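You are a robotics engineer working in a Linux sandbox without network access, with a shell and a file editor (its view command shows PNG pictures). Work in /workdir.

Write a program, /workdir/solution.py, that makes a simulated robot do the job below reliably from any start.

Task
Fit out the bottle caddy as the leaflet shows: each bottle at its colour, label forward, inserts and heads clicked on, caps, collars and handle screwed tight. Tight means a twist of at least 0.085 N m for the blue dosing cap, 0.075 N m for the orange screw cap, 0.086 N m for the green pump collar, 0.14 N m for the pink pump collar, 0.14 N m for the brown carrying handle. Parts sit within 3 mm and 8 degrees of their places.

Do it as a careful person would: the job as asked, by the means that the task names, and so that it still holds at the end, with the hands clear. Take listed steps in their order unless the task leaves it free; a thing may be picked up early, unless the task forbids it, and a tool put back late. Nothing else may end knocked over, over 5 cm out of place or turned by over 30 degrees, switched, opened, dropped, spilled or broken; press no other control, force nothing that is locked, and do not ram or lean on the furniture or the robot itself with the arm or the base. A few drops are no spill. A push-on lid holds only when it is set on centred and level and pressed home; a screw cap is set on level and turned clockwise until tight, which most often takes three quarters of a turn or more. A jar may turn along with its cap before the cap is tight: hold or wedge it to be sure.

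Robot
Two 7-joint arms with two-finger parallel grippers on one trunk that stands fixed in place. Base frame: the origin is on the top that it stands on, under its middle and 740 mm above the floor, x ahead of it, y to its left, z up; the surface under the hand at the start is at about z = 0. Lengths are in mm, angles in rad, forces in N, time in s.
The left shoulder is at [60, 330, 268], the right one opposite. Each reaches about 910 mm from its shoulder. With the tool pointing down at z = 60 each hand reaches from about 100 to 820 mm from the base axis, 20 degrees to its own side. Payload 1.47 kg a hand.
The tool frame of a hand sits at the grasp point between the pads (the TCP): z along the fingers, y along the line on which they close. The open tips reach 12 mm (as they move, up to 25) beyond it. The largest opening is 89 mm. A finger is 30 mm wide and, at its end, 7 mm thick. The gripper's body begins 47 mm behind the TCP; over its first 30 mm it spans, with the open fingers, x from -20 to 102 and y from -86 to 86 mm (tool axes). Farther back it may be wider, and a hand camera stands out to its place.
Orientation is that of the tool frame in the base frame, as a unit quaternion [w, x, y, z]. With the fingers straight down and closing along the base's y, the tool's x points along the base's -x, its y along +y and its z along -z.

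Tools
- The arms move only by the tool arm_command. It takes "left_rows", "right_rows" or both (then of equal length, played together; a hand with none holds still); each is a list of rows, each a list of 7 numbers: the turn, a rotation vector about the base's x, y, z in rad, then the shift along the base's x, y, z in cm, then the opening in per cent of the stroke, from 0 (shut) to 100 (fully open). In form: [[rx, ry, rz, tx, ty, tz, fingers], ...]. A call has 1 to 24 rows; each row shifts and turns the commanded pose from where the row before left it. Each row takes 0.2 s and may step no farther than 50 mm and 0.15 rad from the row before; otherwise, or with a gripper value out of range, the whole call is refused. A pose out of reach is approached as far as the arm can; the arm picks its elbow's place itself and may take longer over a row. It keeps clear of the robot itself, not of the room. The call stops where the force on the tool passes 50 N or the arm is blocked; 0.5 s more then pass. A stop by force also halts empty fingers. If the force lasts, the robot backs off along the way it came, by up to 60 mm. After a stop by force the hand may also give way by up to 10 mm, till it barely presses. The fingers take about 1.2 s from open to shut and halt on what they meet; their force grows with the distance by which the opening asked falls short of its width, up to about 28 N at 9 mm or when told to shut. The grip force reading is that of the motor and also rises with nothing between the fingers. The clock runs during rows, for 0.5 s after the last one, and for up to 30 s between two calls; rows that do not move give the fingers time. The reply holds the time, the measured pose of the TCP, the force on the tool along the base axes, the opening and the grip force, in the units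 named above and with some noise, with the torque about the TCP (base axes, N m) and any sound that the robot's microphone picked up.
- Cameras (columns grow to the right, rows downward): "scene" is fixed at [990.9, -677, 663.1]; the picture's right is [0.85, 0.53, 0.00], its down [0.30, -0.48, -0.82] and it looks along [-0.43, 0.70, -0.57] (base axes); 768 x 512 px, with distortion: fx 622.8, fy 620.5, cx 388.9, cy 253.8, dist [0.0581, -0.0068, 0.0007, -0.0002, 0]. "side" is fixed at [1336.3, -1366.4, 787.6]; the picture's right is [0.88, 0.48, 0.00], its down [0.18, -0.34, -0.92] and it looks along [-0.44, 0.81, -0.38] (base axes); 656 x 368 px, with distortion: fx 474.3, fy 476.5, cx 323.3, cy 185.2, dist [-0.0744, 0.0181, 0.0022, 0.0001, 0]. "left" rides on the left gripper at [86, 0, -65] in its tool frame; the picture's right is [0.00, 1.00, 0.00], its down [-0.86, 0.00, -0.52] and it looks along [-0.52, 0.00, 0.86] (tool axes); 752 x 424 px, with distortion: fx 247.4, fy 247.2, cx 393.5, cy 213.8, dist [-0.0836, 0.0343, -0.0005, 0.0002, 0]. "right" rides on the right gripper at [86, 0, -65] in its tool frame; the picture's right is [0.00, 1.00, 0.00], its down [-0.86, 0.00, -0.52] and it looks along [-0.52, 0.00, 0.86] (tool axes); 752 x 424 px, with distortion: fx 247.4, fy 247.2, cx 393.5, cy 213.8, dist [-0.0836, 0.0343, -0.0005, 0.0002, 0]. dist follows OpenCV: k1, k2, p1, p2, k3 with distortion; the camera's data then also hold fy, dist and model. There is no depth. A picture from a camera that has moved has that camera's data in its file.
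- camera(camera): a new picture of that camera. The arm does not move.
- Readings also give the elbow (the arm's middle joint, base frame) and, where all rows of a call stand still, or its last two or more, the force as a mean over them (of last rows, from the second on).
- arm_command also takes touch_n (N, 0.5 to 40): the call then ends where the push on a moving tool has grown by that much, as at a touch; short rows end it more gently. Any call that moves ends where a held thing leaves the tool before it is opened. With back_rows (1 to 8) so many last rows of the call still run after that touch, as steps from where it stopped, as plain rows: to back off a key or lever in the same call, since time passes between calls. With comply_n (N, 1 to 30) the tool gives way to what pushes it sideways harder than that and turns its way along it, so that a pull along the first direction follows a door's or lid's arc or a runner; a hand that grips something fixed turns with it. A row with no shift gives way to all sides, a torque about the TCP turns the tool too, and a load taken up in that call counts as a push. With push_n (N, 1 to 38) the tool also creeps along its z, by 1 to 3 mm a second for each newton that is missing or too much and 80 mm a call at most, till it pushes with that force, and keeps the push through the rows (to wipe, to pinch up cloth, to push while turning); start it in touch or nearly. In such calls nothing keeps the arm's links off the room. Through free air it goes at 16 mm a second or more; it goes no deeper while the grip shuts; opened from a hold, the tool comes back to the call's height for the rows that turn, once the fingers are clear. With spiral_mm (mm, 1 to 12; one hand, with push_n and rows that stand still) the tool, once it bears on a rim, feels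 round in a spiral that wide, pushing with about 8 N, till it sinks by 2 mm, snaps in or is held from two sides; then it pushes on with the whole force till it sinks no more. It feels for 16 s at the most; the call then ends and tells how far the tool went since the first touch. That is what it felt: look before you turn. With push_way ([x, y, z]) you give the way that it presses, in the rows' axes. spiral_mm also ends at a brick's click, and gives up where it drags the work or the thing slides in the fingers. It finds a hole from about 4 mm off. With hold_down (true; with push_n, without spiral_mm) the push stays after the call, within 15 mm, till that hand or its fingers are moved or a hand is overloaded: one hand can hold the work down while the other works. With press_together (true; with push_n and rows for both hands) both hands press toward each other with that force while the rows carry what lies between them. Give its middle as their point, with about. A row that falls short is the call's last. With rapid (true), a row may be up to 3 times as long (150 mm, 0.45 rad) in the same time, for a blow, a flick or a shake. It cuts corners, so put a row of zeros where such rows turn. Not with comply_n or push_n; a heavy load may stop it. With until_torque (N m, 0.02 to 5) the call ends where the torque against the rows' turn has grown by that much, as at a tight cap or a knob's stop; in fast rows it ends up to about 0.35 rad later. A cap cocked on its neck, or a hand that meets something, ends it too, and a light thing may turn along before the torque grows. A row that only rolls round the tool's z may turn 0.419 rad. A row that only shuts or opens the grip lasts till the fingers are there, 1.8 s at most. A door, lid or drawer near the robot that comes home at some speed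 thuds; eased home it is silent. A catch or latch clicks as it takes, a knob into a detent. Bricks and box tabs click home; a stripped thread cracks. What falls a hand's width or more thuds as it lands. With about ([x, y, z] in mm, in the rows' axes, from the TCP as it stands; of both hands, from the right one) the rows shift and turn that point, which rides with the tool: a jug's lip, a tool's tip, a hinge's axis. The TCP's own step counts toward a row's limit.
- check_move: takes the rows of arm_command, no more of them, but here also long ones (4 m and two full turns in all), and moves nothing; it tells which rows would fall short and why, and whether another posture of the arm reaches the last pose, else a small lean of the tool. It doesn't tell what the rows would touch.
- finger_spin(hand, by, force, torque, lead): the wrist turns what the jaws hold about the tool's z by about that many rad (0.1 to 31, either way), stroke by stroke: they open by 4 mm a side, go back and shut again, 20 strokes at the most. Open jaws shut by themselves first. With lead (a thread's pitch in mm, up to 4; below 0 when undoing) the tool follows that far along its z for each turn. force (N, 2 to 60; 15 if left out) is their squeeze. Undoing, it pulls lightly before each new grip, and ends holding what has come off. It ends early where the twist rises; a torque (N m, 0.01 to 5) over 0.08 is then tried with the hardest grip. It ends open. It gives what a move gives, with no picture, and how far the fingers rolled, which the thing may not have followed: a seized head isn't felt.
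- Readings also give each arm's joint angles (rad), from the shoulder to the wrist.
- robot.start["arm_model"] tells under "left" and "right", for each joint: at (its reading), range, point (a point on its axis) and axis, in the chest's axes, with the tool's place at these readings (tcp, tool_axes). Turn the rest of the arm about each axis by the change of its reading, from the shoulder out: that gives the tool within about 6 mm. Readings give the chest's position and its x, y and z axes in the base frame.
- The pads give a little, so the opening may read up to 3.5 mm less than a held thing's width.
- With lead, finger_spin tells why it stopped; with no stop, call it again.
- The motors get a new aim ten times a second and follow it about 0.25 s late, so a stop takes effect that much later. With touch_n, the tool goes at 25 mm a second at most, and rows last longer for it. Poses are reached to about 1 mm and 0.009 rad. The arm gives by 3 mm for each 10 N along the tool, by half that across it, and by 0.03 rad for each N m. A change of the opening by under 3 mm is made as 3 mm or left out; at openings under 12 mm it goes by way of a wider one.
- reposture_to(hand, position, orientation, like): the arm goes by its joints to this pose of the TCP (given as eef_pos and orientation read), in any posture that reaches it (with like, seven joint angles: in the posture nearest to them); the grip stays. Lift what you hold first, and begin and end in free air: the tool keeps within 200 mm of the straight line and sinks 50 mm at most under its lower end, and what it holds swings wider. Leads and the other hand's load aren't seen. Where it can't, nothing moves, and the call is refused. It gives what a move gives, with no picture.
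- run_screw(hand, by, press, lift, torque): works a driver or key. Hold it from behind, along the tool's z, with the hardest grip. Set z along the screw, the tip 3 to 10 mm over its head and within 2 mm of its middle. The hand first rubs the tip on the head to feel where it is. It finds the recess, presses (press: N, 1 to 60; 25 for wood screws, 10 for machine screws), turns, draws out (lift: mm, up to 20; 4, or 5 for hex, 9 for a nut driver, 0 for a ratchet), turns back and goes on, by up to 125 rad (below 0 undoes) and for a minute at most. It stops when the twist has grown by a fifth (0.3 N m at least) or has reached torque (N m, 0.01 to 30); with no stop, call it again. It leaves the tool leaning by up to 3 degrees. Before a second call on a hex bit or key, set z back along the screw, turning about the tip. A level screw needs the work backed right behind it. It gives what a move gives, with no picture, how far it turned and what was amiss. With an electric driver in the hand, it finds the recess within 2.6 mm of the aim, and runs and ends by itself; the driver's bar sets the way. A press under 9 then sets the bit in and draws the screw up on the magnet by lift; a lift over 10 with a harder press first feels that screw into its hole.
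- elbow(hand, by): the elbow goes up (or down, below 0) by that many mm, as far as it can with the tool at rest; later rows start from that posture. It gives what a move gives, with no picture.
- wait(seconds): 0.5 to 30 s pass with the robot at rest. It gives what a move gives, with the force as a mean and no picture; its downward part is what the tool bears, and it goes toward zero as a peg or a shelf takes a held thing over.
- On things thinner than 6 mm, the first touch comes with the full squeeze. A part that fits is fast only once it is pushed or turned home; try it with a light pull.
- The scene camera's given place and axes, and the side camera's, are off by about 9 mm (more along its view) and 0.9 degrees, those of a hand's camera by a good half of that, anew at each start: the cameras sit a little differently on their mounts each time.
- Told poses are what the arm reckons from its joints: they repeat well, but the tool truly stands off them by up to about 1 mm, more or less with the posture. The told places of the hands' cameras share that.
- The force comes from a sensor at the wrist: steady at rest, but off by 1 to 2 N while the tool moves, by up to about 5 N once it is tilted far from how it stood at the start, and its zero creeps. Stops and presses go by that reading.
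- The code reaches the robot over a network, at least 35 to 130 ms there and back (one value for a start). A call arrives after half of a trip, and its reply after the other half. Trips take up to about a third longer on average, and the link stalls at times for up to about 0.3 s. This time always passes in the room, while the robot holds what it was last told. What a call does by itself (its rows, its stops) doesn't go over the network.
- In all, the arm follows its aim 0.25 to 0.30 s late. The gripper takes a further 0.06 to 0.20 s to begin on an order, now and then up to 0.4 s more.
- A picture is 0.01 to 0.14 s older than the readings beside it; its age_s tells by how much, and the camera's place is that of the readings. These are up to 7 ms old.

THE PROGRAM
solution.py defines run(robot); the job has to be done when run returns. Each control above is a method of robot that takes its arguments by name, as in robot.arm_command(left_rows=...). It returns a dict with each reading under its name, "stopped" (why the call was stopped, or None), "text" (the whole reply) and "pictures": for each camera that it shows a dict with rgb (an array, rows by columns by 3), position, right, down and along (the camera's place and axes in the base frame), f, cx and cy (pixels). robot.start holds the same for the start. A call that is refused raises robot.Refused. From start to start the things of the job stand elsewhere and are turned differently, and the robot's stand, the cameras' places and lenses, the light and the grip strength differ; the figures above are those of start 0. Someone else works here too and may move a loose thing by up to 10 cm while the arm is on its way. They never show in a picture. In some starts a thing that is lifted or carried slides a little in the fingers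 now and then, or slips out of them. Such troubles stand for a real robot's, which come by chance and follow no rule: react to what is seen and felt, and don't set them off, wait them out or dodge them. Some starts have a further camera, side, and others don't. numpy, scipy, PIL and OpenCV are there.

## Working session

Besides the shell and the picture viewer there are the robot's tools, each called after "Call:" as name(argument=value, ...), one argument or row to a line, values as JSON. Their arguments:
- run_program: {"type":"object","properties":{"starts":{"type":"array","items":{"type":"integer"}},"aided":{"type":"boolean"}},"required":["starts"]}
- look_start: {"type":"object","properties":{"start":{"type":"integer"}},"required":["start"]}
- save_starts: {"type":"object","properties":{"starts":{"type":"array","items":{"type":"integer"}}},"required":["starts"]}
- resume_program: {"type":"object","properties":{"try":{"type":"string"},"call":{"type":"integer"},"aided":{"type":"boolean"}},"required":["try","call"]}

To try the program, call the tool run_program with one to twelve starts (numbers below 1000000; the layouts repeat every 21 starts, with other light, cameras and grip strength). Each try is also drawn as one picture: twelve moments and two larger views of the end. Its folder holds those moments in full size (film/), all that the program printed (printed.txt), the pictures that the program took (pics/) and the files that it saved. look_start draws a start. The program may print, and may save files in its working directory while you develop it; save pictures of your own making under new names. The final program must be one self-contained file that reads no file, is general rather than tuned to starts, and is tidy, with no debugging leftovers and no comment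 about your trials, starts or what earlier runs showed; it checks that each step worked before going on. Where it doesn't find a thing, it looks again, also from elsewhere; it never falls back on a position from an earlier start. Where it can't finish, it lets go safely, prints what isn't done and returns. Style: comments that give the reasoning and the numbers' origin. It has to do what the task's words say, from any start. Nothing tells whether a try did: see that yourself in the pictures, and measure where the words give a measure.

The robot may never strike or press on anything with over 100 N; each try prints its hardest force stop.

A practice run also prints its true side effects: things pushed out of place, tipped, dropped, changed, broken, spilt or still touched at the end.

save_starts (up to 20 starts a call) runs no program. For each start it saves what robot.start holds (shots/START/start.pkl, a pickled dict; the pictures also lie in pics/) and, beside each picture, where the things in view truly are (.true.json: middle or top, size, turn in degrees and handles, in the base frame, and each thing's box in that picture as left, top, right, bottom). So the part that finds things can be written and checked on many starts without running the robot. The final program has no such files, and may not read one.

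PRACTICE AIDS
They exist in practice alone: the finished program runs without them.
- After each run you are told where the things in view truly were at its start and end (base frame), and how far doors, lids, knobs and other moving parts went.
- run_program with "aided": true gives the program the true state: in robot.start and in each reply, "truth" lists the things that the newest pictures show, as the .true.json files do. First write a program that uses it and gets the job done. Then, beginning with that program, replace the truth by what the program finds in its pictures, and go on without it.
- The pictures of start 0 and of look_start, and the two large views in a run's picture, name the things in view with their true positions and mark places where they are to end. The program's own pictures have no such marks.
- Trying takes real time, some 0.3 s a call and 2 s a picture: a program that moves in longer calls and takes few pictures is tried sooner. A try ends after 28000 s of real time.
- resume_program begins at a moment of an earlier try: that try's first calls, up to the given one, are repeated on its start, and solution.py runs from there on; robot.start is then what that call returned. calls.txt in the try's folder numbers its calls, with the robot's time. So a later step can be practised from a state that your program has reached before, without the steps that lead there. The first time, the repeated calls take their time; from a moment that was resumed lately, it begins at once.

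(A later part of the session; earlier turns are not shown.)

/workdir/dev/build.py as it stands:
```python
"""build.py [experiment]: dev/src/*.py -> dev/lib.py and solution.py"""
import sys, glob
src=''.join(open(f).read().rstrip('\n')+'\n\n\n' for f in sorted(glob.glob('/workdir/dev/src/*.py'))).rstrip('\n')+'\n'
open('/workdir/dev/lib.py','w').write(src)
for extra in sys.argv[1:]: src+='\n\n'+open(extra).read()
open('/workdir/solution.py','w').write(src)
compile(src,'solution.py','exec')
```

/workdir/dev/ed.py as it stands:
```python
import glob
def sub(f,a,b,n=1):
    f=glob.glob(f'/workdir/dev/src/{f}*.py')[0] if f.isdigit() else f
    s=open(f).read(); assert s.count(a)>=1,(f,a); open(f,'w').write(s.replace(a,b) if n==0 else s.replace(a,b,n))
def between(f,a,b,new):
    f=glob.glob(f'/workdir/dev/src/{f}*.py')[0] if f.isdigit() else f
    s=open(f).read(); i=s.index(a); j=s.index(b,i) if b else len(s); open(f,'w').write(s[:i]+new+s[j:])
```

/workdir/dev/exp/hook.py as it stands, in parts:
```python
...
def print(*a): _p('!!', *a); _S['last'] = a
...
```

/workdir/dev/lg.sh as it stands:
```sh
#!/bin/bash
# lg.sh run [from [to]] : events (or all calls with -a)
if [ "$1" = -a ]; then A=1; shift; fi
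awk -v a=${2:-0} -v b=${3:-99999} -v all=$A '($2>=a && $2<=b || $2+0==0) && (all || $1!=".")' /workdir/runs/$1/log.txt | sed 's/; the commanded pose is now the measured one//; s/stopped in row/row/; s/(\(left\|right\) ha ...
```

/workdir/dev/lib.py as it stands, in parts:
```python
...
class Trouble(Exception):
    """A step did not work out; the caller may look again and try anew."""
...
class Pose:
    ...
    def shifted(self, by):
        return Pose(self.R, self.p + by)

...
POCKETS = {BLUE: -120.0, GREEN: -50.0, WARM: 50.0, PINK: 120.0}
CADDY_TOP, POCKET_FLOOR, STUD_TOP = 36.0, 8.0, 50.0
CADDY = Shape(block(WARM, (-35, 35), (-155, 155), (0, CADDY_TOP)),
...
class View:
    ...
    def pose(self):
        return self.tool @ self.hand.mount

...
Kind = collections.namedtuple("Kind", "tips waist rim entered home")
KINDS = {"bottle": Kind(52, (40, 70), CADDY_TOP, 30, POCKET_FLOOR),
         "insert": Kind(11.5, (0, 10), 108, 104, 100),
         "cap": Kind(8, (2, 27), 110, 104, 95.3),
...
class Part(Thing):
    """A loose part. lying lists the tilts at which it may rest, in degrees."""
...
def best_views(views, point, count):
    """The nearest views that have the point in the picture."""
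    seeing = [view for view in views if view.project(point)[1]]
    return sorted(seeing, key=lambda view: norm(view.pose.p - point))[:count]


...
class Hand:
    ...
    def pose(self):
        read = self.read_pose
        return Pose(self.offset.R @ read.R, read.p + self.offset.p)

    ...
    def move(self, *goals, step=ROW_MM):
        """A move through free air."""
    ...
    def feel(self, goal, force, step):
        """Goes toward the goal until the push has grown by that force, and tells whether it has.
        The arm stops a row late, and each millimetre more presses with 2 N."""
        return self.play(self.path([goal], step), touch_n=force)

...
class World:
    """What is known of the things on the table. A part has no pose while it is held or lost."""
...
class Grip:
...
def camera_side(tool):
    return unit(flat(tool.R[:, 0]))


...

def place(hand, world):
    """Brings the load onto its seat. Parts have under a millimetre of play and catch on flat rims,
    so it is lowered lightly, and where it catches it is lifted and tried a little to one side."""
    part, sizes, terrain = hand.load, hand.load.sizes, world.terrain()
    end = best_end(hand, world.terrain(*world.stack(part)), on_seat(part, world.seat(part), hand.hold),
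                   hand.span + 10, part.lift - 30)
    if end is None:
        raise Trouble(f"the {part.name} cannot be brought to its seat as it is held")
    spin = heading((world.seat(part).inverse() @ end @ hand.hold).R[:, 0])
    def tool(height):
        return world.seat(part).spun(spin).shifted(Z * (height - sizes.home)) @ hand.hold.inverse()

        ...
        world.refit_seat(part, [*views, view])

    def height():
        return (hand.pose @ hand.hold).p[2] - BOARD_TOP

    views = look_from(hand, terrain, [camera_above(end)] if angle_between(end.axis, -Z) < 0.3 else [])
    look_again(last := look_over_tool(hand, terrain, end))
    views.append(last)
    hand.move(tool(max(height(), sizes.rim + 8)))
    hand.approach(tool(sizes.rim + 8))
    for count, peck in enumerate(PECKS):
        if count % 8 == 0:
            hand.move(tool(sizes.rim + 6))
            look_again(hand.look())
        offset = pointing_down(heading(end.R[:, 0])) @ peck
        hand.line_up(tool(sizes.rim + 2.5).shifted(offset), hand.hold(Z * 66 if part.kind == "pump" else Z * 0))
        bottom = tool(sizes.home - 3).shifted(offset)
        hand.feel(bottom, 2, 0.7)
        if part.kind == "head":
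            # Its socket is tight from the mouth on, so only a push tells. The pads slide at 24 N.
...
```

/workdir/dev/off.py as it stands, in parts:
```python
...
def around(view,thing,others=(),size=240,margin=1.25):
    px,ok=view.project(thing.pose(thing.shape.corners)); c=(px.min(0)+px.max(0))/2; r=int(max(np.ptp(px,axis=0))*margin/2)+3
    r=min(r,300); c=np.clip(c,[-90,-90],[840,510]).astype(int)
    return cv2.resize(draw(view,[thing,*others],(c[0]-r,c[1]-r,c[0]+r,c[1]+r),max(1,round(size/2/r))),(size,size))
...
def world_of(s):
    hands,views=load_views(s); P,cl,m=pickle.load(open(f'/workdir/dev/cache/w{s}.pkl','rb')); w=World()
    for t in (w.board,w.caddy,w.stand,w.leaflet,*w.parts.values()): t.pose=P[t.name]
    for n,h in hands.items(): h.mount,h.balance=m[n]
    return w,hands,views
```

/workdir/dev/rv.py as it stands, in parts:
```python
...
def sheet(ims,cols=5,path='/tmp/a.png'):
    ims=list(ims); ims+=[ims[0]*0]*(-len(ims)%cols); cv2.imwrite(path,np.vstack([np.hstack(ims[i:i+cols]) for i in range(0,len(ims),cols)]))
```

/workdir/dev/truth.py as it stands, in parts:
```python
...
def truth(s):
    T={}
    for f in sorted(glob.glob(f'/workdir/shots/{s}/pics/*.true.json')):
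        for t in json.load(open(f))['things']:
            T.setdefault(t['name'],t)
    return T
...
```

```bash
cd /workdir/dev; W=160 bash lg.sh -a 031_start35 262 276 | grep -v "arm 1 \[\|camera" | cut -c1-150; W=160 bash lg.sh -a 031_start7 418 440 | grep -v "camera" | cut -c1-150 | tail -20;  W=160 bash lg.sh -a 030_start4 527 536 | grep -v "arm 1 \[\|camera" | cut -c1-150
```

```text
< 262 371s refit green pump 0.68 nv3 [397.0 145.3 15.1] t1.6 y-2.7 err[-1.5 0.2 -0.9] t2/0 y87/90
< 265 373s follow_load left 0.31>0.32 d[1.7 0.0 -1.0] r[0.1 1.9 0.0] err[-1.1 0.8 -0.6] t2/0 y87/90
> 265 373s place left
. 266 375s l arm 6 [400.2 145.1 239.5] F [0.0 0.5 0.1] Tz-0.010 o12.8 j1 0.57 j7 0.20 
. 267 378s l arm 9 [376.2 -73.7 180.7] F [0.3 0.8 0.2] Tz-0.010 o12.8 j1 0.76 j7 0.14 
. 270 380s l arm 4 [426.2 -122.4 250.8] F [0.1 0.7 0.4] Tz-0.010 o12.8 j1 0.82 j7 0.12 
< 272 381s follow_load left 0.54>0.58 d[0.7 0.2 -0.2] r[-0.1 0.7 0.0] err[-1.7 0.6 -0.7] t0/2 y60/62
< 272 381s refit_caddy True [424.7 -70.2 8.0] t0.0 y-0.0 err[-0.2 -0.2 -0.0] t0/0 y90/90
< 272 381s refit_bottle green bottle 0.76 [424.8 -120.5 14.0] t0.0 y-1.2 err[-0.1 0.5 -1.9] t0/0 y89/90
. 274 385s l arm 5 {'touch_n': 6} [425.3 -121.9 207.3] F [0.1 0.8 0.3] Tz-0.010 o12.8 j1 0.82 j7 0.13 row 4 : TOUCH; the commanded pose now lies on th
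!! 274 385s green pump: the left hand has met something on its way
> 274 385s recover green pump
> 274 385s review
. 275 386s l arm 3 [425.5 -121.1 250.2] F [0.1 0.7 -0.3] Tz-0.020 o12.8 j1 0.82 j7 0.13 
. 425 599s l arm 1 [478.0 291.8 70.7] F [0.2 0.3 0.0] Tz-0.030 o33.5 j1 0.67 j7 -2.21 
< 426 599s refit green head 0.70 nv2 [494.6 262.7 16.8] t92.1 y30.8 err[1.2 -0.3 0.8] t92/90 y-144/-148
. 427 600s l arm 1 [477.1 292.9 71.3] F [0.3 0.1 0.0] Tz-0.020 o33.5 j1 0.64 j7 -2.27 
. 428 601s l arm 1 {'touch_n': 6} [476.9 292.5 58.4] F [0.1 0.0 0.4] Tz0.000 o33.5 j1 0.63 j7 -2.33 
. 429 603s l arm 2 {'touch_n': 6} [484.7 280.1 38.2] F [0.1 0.3 0.0] Tz-0.020 o33.5 j1 0.69 j7 -2.39 
. 430 604s l arm 1 [484.5 280.1 38.3] F [0.2 0.2 -0.1] Tz-0.030 o33.5 j1 0.69 j7 -2.39 
< 431 604s refit green head 0.66 nv3 [494.7 262.8 16.3] t87.0 y34.0 err[1.2 -0.2 1.0] t87/90 y-153/-148
. 432 605s l arm 1 {'touch_n': 6} [486.5 278.6 39.7] F [0.9 0.1 -0.1] Tz-0.040 o33.5 j1 0.74 j7 -2.24 
. 433 606s l arm 1 [486.8 278.5 41.4] F [-1.3 0.6 4.8] Tz0.000 o16.1 j1 0.74 j7 -2.22 
. 434 607s l arm 1 [486.9 278.5 41.4] F [-1.1 0.8 4.6] Tz-0.010 o16.1 j1 0.74 j7 -2.22 
< 435 607s follow_load left 0.35>0.36 d[0.4 0.0 -0.3] r[-0.4 2.2 0.6] err[-0.6 -0.9 -0.2] t87/90 y-153/-151
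> 435 607s set_down left
. 436 608s l arm 2 [486.5 278.5 60.3] F [0.3 -0.1 -0.2] Tz-0.020 o16.1 j1 0.76 j7 -2.13 
. 437 611s l arm 20 [487.6 284.5 60.4] F [0.3 0.3 0.0] Tz-0.030 o0.0 j1 0.79 j7 -0.24 row 14 : the held thing left the tool
!! 437 611s green head: the green head has slipped out of the fingers
> 437 611s recover green head
. 438 612s l arm 1 [487.6 284.5 60.3] F [0.5 0.2 0.0] Tz-0.040 o0.0 j1 0.79 j7 -0.24 
. 439 613s l arm 1 [487.6 284.5 60.3] F [0.4 0.2 0.0] Tz-0.030 o28.9 j1 0.79 j7 -0.24 
. 440 615s l arm 3 [485.2 297.4 82.5] F [0.0 0.4 -0.1] Tz-0.010 o28.9 j1 0.81 j7 -0.17 
> 440 615s review
. 527 718s l arm 6 [400.0 244.5 237.7] F [-0.8 -0.2 -0.4] Tz0.010 o12.8 j1 0.60 j7 0.07 
. 528 720s l arm 9 [330.6 47.3 144.1] F [-0.9 -0.5 0.0] Tz0.030 o12.8 j1 0.86 j7 0.00 
. 531 723s l arm 5 [379.4 -2.8 250.9] F [-0.7 -0.4 -0.2] Tz0.010 o12.8 j1 0.84 j7 -0.01 
< 533 724s follow_load left 0.73>0.74 d[-0.1 0.0 -0.1] r[0.1 -0.1 0.0] err[-1.3 0.8 -0.7] t0/3 y58/60
< 533 724s refit_caddy True [394.3 45.0 8.0] t0.0 y-16.7 err[0.4 -0.0 -0.0] t0/0 y73/73
< 533 724s refit_bottle green bottle 0.78 [380.3 -2.8 14.2] t0.0 y-17.5 err[0.4 0.1 -1.7] t0/0 y72/73
. 535 728s l arm 5 {'touch_n': 6} [379.9 -3.3 206.5] F [-0.7 -0.2 -0.3] Tz0.020 o12.8 j1 0.83 j7 -0.01 row 4 : TOUCH; the commanded pose now lies on t
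!! 535 728s green pump: the left hand has met something on its way
> 535 728s recover green pump
> 535 728s review
. 536 729s l arm 3 [379.5 -3.0 251.3] F [-0.5 -0.4 -0.3] Tz0.020 o12.8 j1 0.83 j7 -0.01 
```

```bash
cd /workdir/dev; python - <<'E'
from ed import *
sub('50','''    hand.move(tool(max(height(), sizes.rim + 8)))
''','''    hand.move(tool(max(height(), sizes.rim + 8)))
    if part.kind == "pump":
        thread_in(hand, tool(NECK_TOP))
''')
sub('50','''def place(hand, world):''','''def thread_in(hand, tool):
    """Feels a pump's dip tube into the neck, from the pose at which its end is level with the rim.
    The camera can hardly tell if it leans its way, and 3 degrees put its end 5 mm off."""
    for aside in (0, -4, 4, -8, 8):
        level = tool.shifted(aside * camera_side(tool))
        hand.move(level.shifted(7 * Z))
        if not hand.feel(level.shifted(-10 * Z), 2, 1.5):
            return
        hand.move(hand.aim.shifted(6 * Z))
    raise Trouble("the dip tube does not enter the neck")


def place(hand, world):''')
sub('10','CADDY_TOP, POCKET_FLOOR, STUD_TOP = 36.0, 8.0, 50.0','CADDY_TOP, POCKET_FLOOR, STUD_TOP, NECK_TOP = 36.0, 8.0, 50.0, 108.0')
sub('26','Kind(11.5, (0, 10), 108, 104, 100)','Kind(11.5, (0, 10), NECK_TOP, 104, 100)')
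E
python build.py; cat mock.py; cat mockall.sh
```

```text
"""kinematic mock: checks planning and motion logic without perception"""
from off import *
import resource, traceback
class Refused(Exception): pass
class Robot:
    Refused=Refused
    def __init__(s,n):
        s.start=pickle.load(open(f'/workdir/shots/{n}/start.pkl','rb')); s.r={k:v for k,v in s.start.items() if k not in('pictures','arm_model')}
        s.K={h:Kinematics(s.start,h) for h in('left','right')}; s.P={}; s.J={}; s.t=0; s.width=0; s.turned=0; s.n=dict(repost=0,pics=0,calls=0); s.low={}; s.j1=9; s.j7=0
        for h in s.K:
            w,x,y,z=s.r[h+'_orientation']; s.P[h]=Pose(Rotation.from_quat([x,y,z,w]).as_matrix(),s.r[h+'_eef_pos']); s.J[h]=np.array(s.r[h+'_joint angles'])
            s.start['pictures'][h]=s.pic(h)
    def pic(s,h):
        c=s.P[h]@NOMINAL_MOUNT; p=dict(s.start['pictures'][h]); p.update(position=c.p,right=c.R[:,0],down=c.R[:,1],along=c.R[:,2]); return p
    def reply(s,h,stopped=None,text=''):
        x,y,z,w=Rotation.from_matrix(s.P[h].R).as_quat(); s.n['calls']+=1
        s.r.update({h+'_orientation':[w,x,y,z],h+'_eef_pos':s.P[h].p,h+'_joint angles':s.J[h],'stopped':stopped,'text':text,'time':s.t}); return dict(s.r)
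    def camera(s,camera): s.n['pics']+=1; r=s.reply(camera); r['pictures']={camera:s.pic(camera)}; return r
    def ik(s,h,P,J):
        J=s.K[h].solve(P,J,-9)
        assert J is not None,('unreachable',P.p); return J
    def reposture_to(s,hand,position,orientation,like):
        w,x,y,z=orientation; s.P[hand]=Pose(Rotation.from_quat([x,y,z,w]).as_matrix(),position); s.J[hand]=s.ik(hand,s.P[hand],np.array(like)-[.1,0,-.1,0,0,0,0]); s.n['repost']+=1; s.t+=2; return s.reply(hand)
    def arm_command(s,left_rows=None,right_rows=None,touch_n=None,until_torque=None,push_n=None,comply_n=None):
        h='left' if left_rows else 'right'; hand=[x for x in job.hands if x.name==h][0]; W=job.world; s.t+=0.6
        assert 0<len(left_rows or right_rows)<=24
        for row in left_rows or right_rows:
            assert norm(row[:3])<=0.15 and norm(row[3:6])<=5 and 0<=row[6]<=100,row
            s.P[h]=s.P[h].turned(row[:3]).shifted(np.array(row[3:6])*10); s.J[h]=s.ik(h,s.P[h],s.J[h]); s.t+=max(0.2,norm(row[3:6])*0.4*bool(touch_n))
            s.r[h+'_opening']=max(row[6]*STROKE/100,s.width if row[6]==0 else 0); P=s.P[h]
            if W.leaflet.pose is not None:
                s.j1=min(s.j1,s.J[h][0]); s.j7=max(s.j7,abs(s.J[h][6]))
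                if norm(row[:6])>1e-6:
                    pts=P(gripper_points(round(s.r[h+'_opening']))); 
                    for th in [*W.things(),W.leaflet]:
                        if norm(th.middle-P.p)<th.shape.radius+200 and th is not s.cur and not (s.cur and th in W.stack(s.cur)):
                            d=th.distance(pts).min()
                            if d<3: s.low[(s.cur and s.cur.name,th.name)]=min(d,s.low.get((s.cur and s.cur.name,th.name),9))
            if until_torque:
                s.turned-=row[2]; tw=max(0,s.turned-(50 if s.cur.kind=='handle' else 12))*0.3; old=s.r[h+'_torque'][2]
                if tw-old>until_torque: s.r[h+'_torque']=[0,0,tw]; return s.reply(h,'as was asked')
            if touch_n and touch_n<5:
                L=hand.load
                if L is None: return s.reply(h,'as was asked')
                pose=P@hand.hold
                if norm(flat(pose.p-W.seat(L).p))<6 and pose.p[2]<W.seat(L).p[2]+{'insert':1.5,'cap':4,'collar':6,'head':1.5,'handle':9}.get(L.kind,0): s.turned=0; return s.reply(h,'as was asked')
                if P(hand.cloud())[:,2].min()<8: return s.reply(h,'as was asked')
        s.r[h+'_torque']=[0,0,max(0,s.turned-(50 if s.cur.kind=='handle' else 12))*0.3 if until_torque else 0]
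        return s.reply(h,text='snap' if push_n else '')
    cur=None
lib.fit=lambda *a,**k:0.6
lib.agreement=lambda *a:0.6
lib.Part.find_front=lambda *a:1
lib.Evidence=lambda *a:None
lib.World.search=lambda *a:None
lib.World.review=lambda *a:None
opick=lib.pick
def pick2(world,part,plan):
    rb.width=plan.grip.width; rb.cur=part; tool=part.pose@plan.grip.tool
    if V or part.pose.tilt>0.14: notes.append('%s t%.0f %s tool%.0f>%.0f w%.0f room%.0f'%(part.name,np.degrees(part.pose.tilt),plan.hand.name[0],np.degrees(angle_between(tool.axis,-Z)),np.degrees(angle_between(plan.end.axis,-Z)),plan.grip.width,room(world.terrain(part),tool,plan.opening)))
    opick(world,part,plan)
lib.pick=pick2
def run_one(n,edit=None):
    global job,rb,notes
    notes=[]; rb=Robot(n); job=lib.Job(rb); t=time.time()
    def read(self,views):
        P=pickle.load(open(f'/workdir/dev/cache/w{n}.pkl','rb'))[0]
        for th in (self.board,self.caddy,self.stand,self.leaflet,*self.parts.values()): th.pose=P[th.name]
        T=truth(n)
        for nm,p in self.parts.items():
            tr=T[NAMES[nm]]
            if p.pose is None: print('missing',nm); self.fitted.append(p); p.pose=Pose(p=[400,-800,0]); continue
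            if 10<tr['tilt']<45:
                a=np.radians(tr['tilt']); p.pose=p.pose.turned(rotvec(swing(p.pose.axis,np.cos(a)*Z+np.sin(a)*unit(flat(p.pose.axis)))),p.middle)
        for p in self.parts.values():
            if p.pose is not None and p.kind not in('pump','handle'): p.refit([],[])
            if p.pose is not None:
                pts=p.pose(p.shape.corners); g=(pts[:,2]-8*self.board.covers(pts,0)).min()
                if g<4: p.pose=p.pose.shifted(-Z*g)
        if edit: edit(self)
    lib.World.read_survey=read
    lib.ATTEMPTS=2
    try: job.work()
    except Exception as e: print('FAIL',repr(e)); V and traceback.print_exc()
    print(n,'t%.0f cpu%.0f'%(rb.t,time.time()-t),*rb.n.values(),'j1 %.2f j7 %.2f'%(rb.j1,rb.j7),{k:round(v,1) for k,v in rb.low.items()} or '','; '.join(notes),flush=True)
V='-v' in sys.argv
if __name__=='__main__':
    for n in map(int,[a for a in sys.argv[1:] if a!='-v']): run_one(n)
cd /workdir/dev; python build.py
timeout 570 python mock.py 0 1 2 3 4 5 6 7 8 9 > /tmp/m1.txt 2>&1 &
timeout 570 python mock.py 10 11 12 13 14 15 16 17 19 20 > /tmp/m2.txt 2>&1; wait
cat /tmp/m1.txt /tmp/m2.txt | sed 's/ w[0-9]* room/ r/g; s/ tool/ /g; s/brown handle/H/g; s/pink pump/P/g; s/blue bottle/B/g; s/blue insert/I/g; s/np.float64//g' | cut -c1-330
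```

```bash
cd /workdir/dev; python - <<'E'
from ed import *
sub('mock.py','lib.Part.find_front=lambda *a:1','lib.Part.find_front=lambda *a,**k:False\nlib.press=lambda *a:True\nlib.as_seen=lambda t,*a:t.shape\nlib.World.seems_gone=lambda *a:False')
E
bash mockall.sh
```

```text
0 t1542 cpu36 17 250 1181 j1 0.21 j7 2.75  B t90 r 35>55 r20; I t29 r 15>32 r20; P t84 l 27>57 r20; H t82 l 27>55 r20
1 t1513 cpu35 19 256 1199 j1 0.23 j7 2.74  P t84 l 0>0 r20; P t84 l 49>35 r19; H t90 l 0>0 r14; H t90 r 55>35 r16
2 t1475 cpu32 15 235 1115 j1 0.24 j7 2.78  P t83 l 55>28 r16; H t85 r 49>36 r14
3 t1606 cpu43 18 270 1252 j1 0.21 j7 2.81  B t90 l 15>15 r14; B t90 r 42>48 r20; I t39 r 15>42 r20; P t83 l 27>56 r10; H t90 l 0>0 r14; H t90 l 35>55 r20
4 t1415 cpu32 15 232 1101 j1 0.25 j7 2.77  B t91 r 35>56 r20; P t85 l 49>36 r11
5 t1454 cpu31 16 240 1125 j1 0.15 j7 2.74  P t83 l 55>28 r18; green collar t27 l 15>42 r20; H t88 l 55>33 r4
6 t1400 cpu29 15 226 1070 j1 0.23 j7 2.75  P t84 l 27>57 r20; H t83 l 42>41 r15
7 t1518 cpu32 22 250 1186 j1 0.21 j7 2.75  I t25 r 15>28 r20; P t83 l 27>56 r20; green head t92 l 35>33 r20; H t84 r 55>29 r20
8 t1452 cpu32 15 236 1115 j1 0.24 j7 2.77  P t84 l 27>57 r20; H t91 l 15>15 r20; H t91 l 35>56 r20
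P: the P did not come to rest where it can be gripped
P: the P did not come to rest where it can be gripped
FAIL Trouble('the P could not be fitted')
9 t1062 cpu56 17 225 946 j1 0.16 j7 2.72  
10 t1527 cpu31 17 250 1179 j1 0.23 j7 2.81  B t91 l 49>42 r10; I t41 r 15>50 r20; P t84 l 35>49 r20; H t85 r 35>50 r13
11 t1405 cpu30 10 232 1086 j1 0.19 j7 2.75  P t84 l 0>0 r19; P t84 l 55>29 r17
12 t1493 cpu31 15 250 1166 j1 0.20 j7 2.75  I t69 l 0>39 r20; P t84 l 27>57 r20; pink head t90 l 15>39 r20; H t88 r 55>33 r14
13 t1660 cpu51 18 280 1300 j1 0.23 j7 2.75  orange bottle t90 r 0>0 r20; orange bottle t90 r 35>55 r20; I t25 r 15>28 r20; P t91 l 15>15 r20; P t91 r 35>56 r20; H t91 l 15>15 r20; H t91 l 35>56 r20
14 t1634 cpu44 21 274 1277 j1 0.21 j7 2.77  I t30 r 15>33 r20; P t83 l 27>56 r20; green collar t24 l 15>33 r20; pink head t26 l 26>0 r20; H t88 r 0>0 r15; H t88 r 55>33 r20
B: the right arm has no safe posture for a move
P: no way was found to grip the P
P: no way was found to grip the P
FAIL Trouble('the P could not be fitted')
15 t975 cpu32 21 199 838 j1 0.20 j7 2.77  B t90 r 55>35 r20; B t90 r 55>35 r20; I t35 r 0>11 r10
16 t1424 cpu32 15 236 1109 j1 0.26 j7 2.75  P t84 l 49>35 r6; H t88 l 0>0 r20; H t88 l 35>53 r20
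17 t1604 cpu37 21 270 1265 j1 0.26 j7 2.75  B t91 r 55>36 r20; I t26 r 15>29 r20; P t83 l 27>56 r20; green head t90 l 0>0 r20; green head t90 l 27>39 r20; H t91 l 35>56 r14
19 t1537 cpu42 23 256 1206 j1 0.21 j7 2.81  B t91 r 15>15 r20; B t91 r 42>49 r20; P t84 l 27>57 r18; H t91 l 0>0 r14; H t91 l 35>56 r20
20 t1606 cpu47 16 270 1256 j1 0.21 j7 2.80  B t90 r 30>30 r20; B t90 r 55>35 r20; I t35 l 15>38 r20; P t85 l 35>50 r15; H t91 l 0>0 r20; H t91 l 35>56 r19
```

```bash
cd /workdir/dev; python - <<'E'
from rv import *
ims=[]
for s in (9,15,13):
    w,hands,views=world_of(s); p=w.parts['pink pump']; print(s,p.pose.p,p.pose.axis,truth(s)['thick foam pump'], w.stand.pose.p, w.board.pose.p)
    for v in best_views(views,p.middle,3): ims.append(around(v,p,[w.stand],300,2.2))
sheet(ims,3)
E
python mock.py -v 9 2>&1 | tail -1 | tr ';' '\n' | grep pump
```

```text
9 [539.03 332.47   6.27] [0.92 0.37 0.11] {'name': 'thick foam pump', 'centre': [590.0, 351.0, 13.0], 'size': [34.0, 34.0, 110.0], 'yaw': 141.0, 'tilt': 83, 'foot_top_z': [-15.0, 40.0], 'box': [488, 213, 514, 266]} [400.44 187.92   8.  ] [489.34 -69.02  -0.  ]
15 [471.11 352.52  20.25] [-0.73 -0.67  0.11] {'name': 'thick foam pump', 'centre': [430.0, 316.0, 26.0], 'size': [34.0, 34.0, 110.0], 'yaw': -46.0, 'tilt': 83, 'foot_top_z': [1.0, 52.0], 'box': [463, 125, 508, 183]} [400.39 287.05   8.  ] [489.96  29.72  -0.  ]
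13 [577.14 363.56  22.12] [ 0.9   0.43 -0.02] {'name': 'thick foam pump', 'centre': [628.0, 387.0, 22.0], 'size': [34.0, 34.0, 110.0], 'yaw': 116.0, 'tilt': 90, 'foot_top_z': [-1.0, 44.0], 'box': [457, 250, 481, 290]} [398.64 287.76   8.  ] [489.86  28.9   -0.  ]
 green pump t1 l tool1>0 w13 room6
```

```bash
cd /workdir; wc -l dev/src/*.py solution.py
```

```text
   133 dev/src/00_geometry.py
   208 dev/src/10_shapes.py
   206 dev/src/20_vision.py
    94 dev/src/22_search.py
    82 dev/src/24_calibrate.py
   123 dev/src/26_parts.py
   380 dev/src/30_arm.py
   236 dev/src/40_world.py
   178 dev/src/45_plan.py
   303 dev/src/50_skills.py
   193 dev/src/60_task.py
  2156 solution.py
  4292 total
```

```bash
cd /workdir; cat dev/src/45_plan.py
```

```text
# ---------------------------------------------------------------------------------------------
# Choosing grips
# ---------------------------------------------------------------------------------------------

BACK_OFF = Pose(p=-25 * Z)     # the tool comes to a grip, and leaves it, along its own axis
FLOOR_GAP = 1.5                # what the fingers leave over the board: the arm is true to about 1 mm
Plan = collections.namedtuple("Plan", "hand grip opening end")


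class Grip:
    """A way to hold a part. tips is the pose of the tool's axes at the finger tips, in the part's
    frame. Merit is counted in millimetres of clearance that it is worth."""

    def __init__(self, part, tips, merit, lean=None):
        points = tips.inverse()(part.shape.points)
        gripped = points[(np.abs(points[:, 0]) < 15) & (points[:, 2] < 0) & (points[:, 2] > -40), 1]
        self.width, middle = np.ptp(gripped), (gripped.max() + gripped.min()) / 2
        # In a grip from the side, the open fingers have to pass the whole part.
        self.span = self.width if lean is None else 2 * np.abs(points[:, 1] - middle).max()
        self.tool = tips @ Pose(p=[0, middle, -tip_reach(self.width)])
        self.merit, self.lean = merit, lean

    def floor_gap(self, part, terrain):
        tool = part.pose @ self.tool
        return min(terrain.floor_gap(tool(gripper_points(round(width)))) for width in (self.width, self.span + 14))


def top_grips(part, terrain):
    """Grips along the part's axis: across a bottle's faces, else at any turn. A head is held
    beside its nozzle, or at need squarely across it, but not askew on it."""
    grips = []
    for spin, higher in itertools.product(range(0, 360, 90 if part.kind == "bottle" else 15), (0, 2.5, 5)):
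        grip = Grip(part, Pose(pointing_down(math.radians(spin)), Z * (part.sizes.tips + higher)), -2 * higher)
        on_nozzle = part.kind == "head" and grip.width > 2 * part.shape.high[1] + 0.5
        grip.merit -= 5 * on_nozzle
        if (part.sizes.tips + higher < part.shape.height - 3 and not (on_nozzle and spin % 180 != 90)
                and grip.floor_gap(part, terrain) > FLOOR_GAP):
            grips.append(grip)
    return grips


def side_grips(part, terrain, low, high):
    """Grips that close level across the part, between two heights on it, with the tool pitched.
    If it is pitched toward the top of a lying part, pitching the other way stands the part up."""
    if 0.14 < part.pose.tilt < 2.7:
        sides, pitches = [heading(part.pose.axis)], [-30, -15, 0, 15, 27, 35, 42, 49, 55]
    else:
        sides = heading(part.pose.R[:, 0]) + np.arange(0, 2 * PI, PI / 2 if part.kind == "bottle" else PI / 4)
        pitches = [20, 35] if part.pose.tilt < 1 else [35, 49]
    waist = part.pose(Z * np.arange(low, high + 0.5)[:, None])
    heights = np.linspace(low, high, 2 * min(5, 1 + (high - low) // 5) + 1)[1::2]
    grips = []
    for lean, pitch, camera_side in itertools.product(map(toward, sides), np.radians(pitches), (1, -1)):
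        R = tool_axes(-math.cos(pitch) * Z - math.sin(pitch) * lean, camera_side * lean)
        for height, across, depth in itertools.product(heights, (-10, -5, 0, 5, 10), (4, 7, 10, 15)):
            tips = Pose(R, part.pose(Z * height) + R @ [across, 0, depth])
            if terrain.floor_gap(tips([[15, 0, 0], [-15, 0, 0]])) < FLOOR_GAP:
                continue
            # A grip is the firmer the longer the line of contact and the deeper it lies in the pads.
            x, _, z = tips.inverse()(waist).T
            inside = np.minimum(15 - np.abs(x), -z)
            merit = 2.5 * math.sqrt(min(smoothstep(inside, 1.5, 5).sum(), 16)) + 0.6 * min(inside.max(), 10)
            grip = Grip(part, part.pose.inverse() @ tips, merit, lean)
            gap = grip.floor_gap(part, terrain)
            grip.merit += min(gap, 4) - 5 * (part.kind == "head" and grip.width > 2 * part.shape.high[1] + 1.5)
            gripper = gripper_shape(round(min(STROKE, grip.span + 14)))
            if gap > FLOOR_GAP and gripper.distance(grip.tool.inverse()(part.shape.points[::3])).min() > 5:
                grips.append(grip)
    return grips


def set_downs(part, grip, tilt):
    """Ways to let the part go on the board, tilted so far toward x: (merit, tool pose over the origin).
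    The fingers or the camera may meet the board first. A squat part can then be let go a little
    above it and still leaning, by 16 degrees less than it could lean without falling over."""
    spare = math.atan2(np.abs(part.shape.pieces[0].corners[:, 1]).max(), part.shape.middle[2]) - math.radians(16)
    lean = unit(flat(part.pose.axis)) if grip.lean is None else grip.lean
    for extra in np.arange(0, spare, math.radians(6)) if part.squat and grip.lean is not None else [0.0]:
        R = turn(-Z * heading(lean)) @ part.pose.R
        pose = Pose(swing(R[:, 2], turn(Y * (tilt + extra)) @ Z) @ R)
        lowest = pose(part.shape.corners)[:, 2].min()
        gap = max(0.0, lowest + FLOOR_GAP - (pose @ grip.tool)(gripper_points(round(grip.width)))[:, 2].min())
        tool = (pose @ grip.tool).shifted(Z * (BOARD_TOP + gap - lowest) - flat(pose(part.shape.middle)))
        lean_of_tool = angle_between(tool.axis, -Z)
        if gap <= 6 * part.squat and lean_of_tool < math.radians(58):
            yield -1.2 * gap - 10 * extra - 4 * lean_of_tool ** 2, tool


def free_places(terrain, radius):
    """The free spots of the board, each turned in twelve ways."""
    return [Pose(turn(Z * side), flat(spot)) for spot in terrain.free_spots(radius) for side in np.arange(12) * PI / 6]


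def on_places(tool, places):
    return [place @ tool for place in places]


def suits_pitched_grip(hands, terrain, place):
    """Whether a part that lies at the place, with its top toward x, could be taken at 45 degrees."""
    tools = [place @ Pose(tool_axes(-Z - X, side * X), [30, 0, 35]) for side in (1, -1)]
    return any(room(terrain, tool, 50) > 10 and hand.reaches(tool, terrain, 130) for tool in tools for hand in hands)


def on_seat(part, seat, hold):
    """The tool's poses with the part home: one if its front matters, else at every turn."""
    return [seat.spun(spin) @ hold.inverse() for spin in np.arange(1 if part.has_front else 24) * PI / 12]


def room(terrain, tool, opening):
    """The gripper's clearance at a pose and on its way there."""
    cloud = gripper_points(round(min(STROKE, opening)))
    return min(terrain.clearance(pose(cloud)) for pose in (tool, tool @ BACK_OFF))


def best_end(hand, terrain, tools, opening, rise):
    """The roomiest and easiest of the tool's poses that the hand reaches from that much higher, or None."""
    rooms = [room(terrain, tool, opening) for tool in tools]
    for k in np.argsort([hand.effort(tool) - min(gap, 14) for tool, gap in zip(tools, rooms)]):
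        if rooms[k] >= LEAST_ROOM and hand.reaches(tools[k], terrain, rise):
            return tools[k]
    return None


def best_plan(hands, part, terrain, ways, end_terrain):
    """The best hand and grip to take the part with, or None. A way is its merit, a grip, and a
    function that lists the tool's poses at which that grip could end."""
    ranked = []
    for merit, grip, ends in sorted(ways, key=lambda way: -way[0])[:400]:
        tool = part.pose @ grip.tool
        # Less play between the open fingers and the part is worth it only to gain room outside.
        options = [(min(gap, 14) - cost, grip.span + play) for play, cost in ((14, 0), (8, 4))
                   for gap in [room(terrain, tool, grip.span + play)] if gap >= LEAST_ROOM]
        if options and terrain.clearance(tool(gripper_points(round(grip.width)))) >= LEAST_ROOM / 2:
            worth, opening = max(options)
            ranked += [(merit + worth - hand.effort(tool), hand, grip, opening, ends) for hand in hands]
    tries = 0
    for _, hand, grip, opening, ends in sorted(ranked, key=lambda option: -option[0]):
        tool = part.pose @ grip.tool
        if tries < 60 and hand.reaches(tool, terrain, 130):
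            tries += 1
            end = best_end(hand, end_terrain, ends(), grip.span + 10, part.lift)
            if end is not None:
                return Plan(hand, grip, opening, end)
    return None


def plan_fitting(hands, world, part):
    """A plan that takes the part straight to its seat, or None."""
    end_terrain = world.terrain(part, *world.stack(part))
    terrain = end_terrain if world.has_entered(part) else world.terrain(part)
    if part.pose.tilt < 0.7:
        grips = top_grips(part, terrain)
    elif part.kind == "pump":
        # A pump cannot be stood up, so it goes into the neck in a pitched grip. The pads must end
        # so little below its flange that its body has entered before they meet the neck.
        grips = [grip for grip in side_grips(part, terrain, *part.sizes.waist) if angle_between(grip.tool.axis, -Z) < 1.0
                 and grip.tool(gripper_shape(round(grip.width)).corners)[:, 2].min() > 71]
    else:
        return None
    ways = [(grip.merit, grip, functools.partial(on_seat, part, world.seat(part), grip.tool.inverse())) for grip in grips]
    return best_plan(hands, part, terrain, ways, end_terrain)


def plan_setting_down(hands, world, part, tilt):
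    """A plan that leaves the part at that tilt on a free spot of the board, or None. A long part
    that stays lying may be taken almost anywhere along it."""
    terrain, height = world.terrain(part), round(part.shape.height)
    waist = (height // 2 if part.kind == "pump" else 10, height - 10) if tilt and height > 50 else part.sizes.waist
    if part.pose.tilt <= 0.14:
        waist = round(part.sizes.tips), min(height, round(part.sizes.tips) + 20)
    places = free_places(terrain, part.shape.radius if tilt else part.shape.high[0])
    places = [place for place in places if not tilt or suits_pitched_grip(hands, terrain, place)]

    def best(grips):
        return best_plan(hands, part, terrain, [(grip.merit + merit, grip, functools.partial(on_places, tool, places))
                                                for grip in grips for merit, tool in set_downs(part, grip, tilt)], terrain)

    return (best(top_grips(part, terrain)) if part.pose.tilt < 0.7 else None) or best(side_grips(part, terrain, *waist))
```

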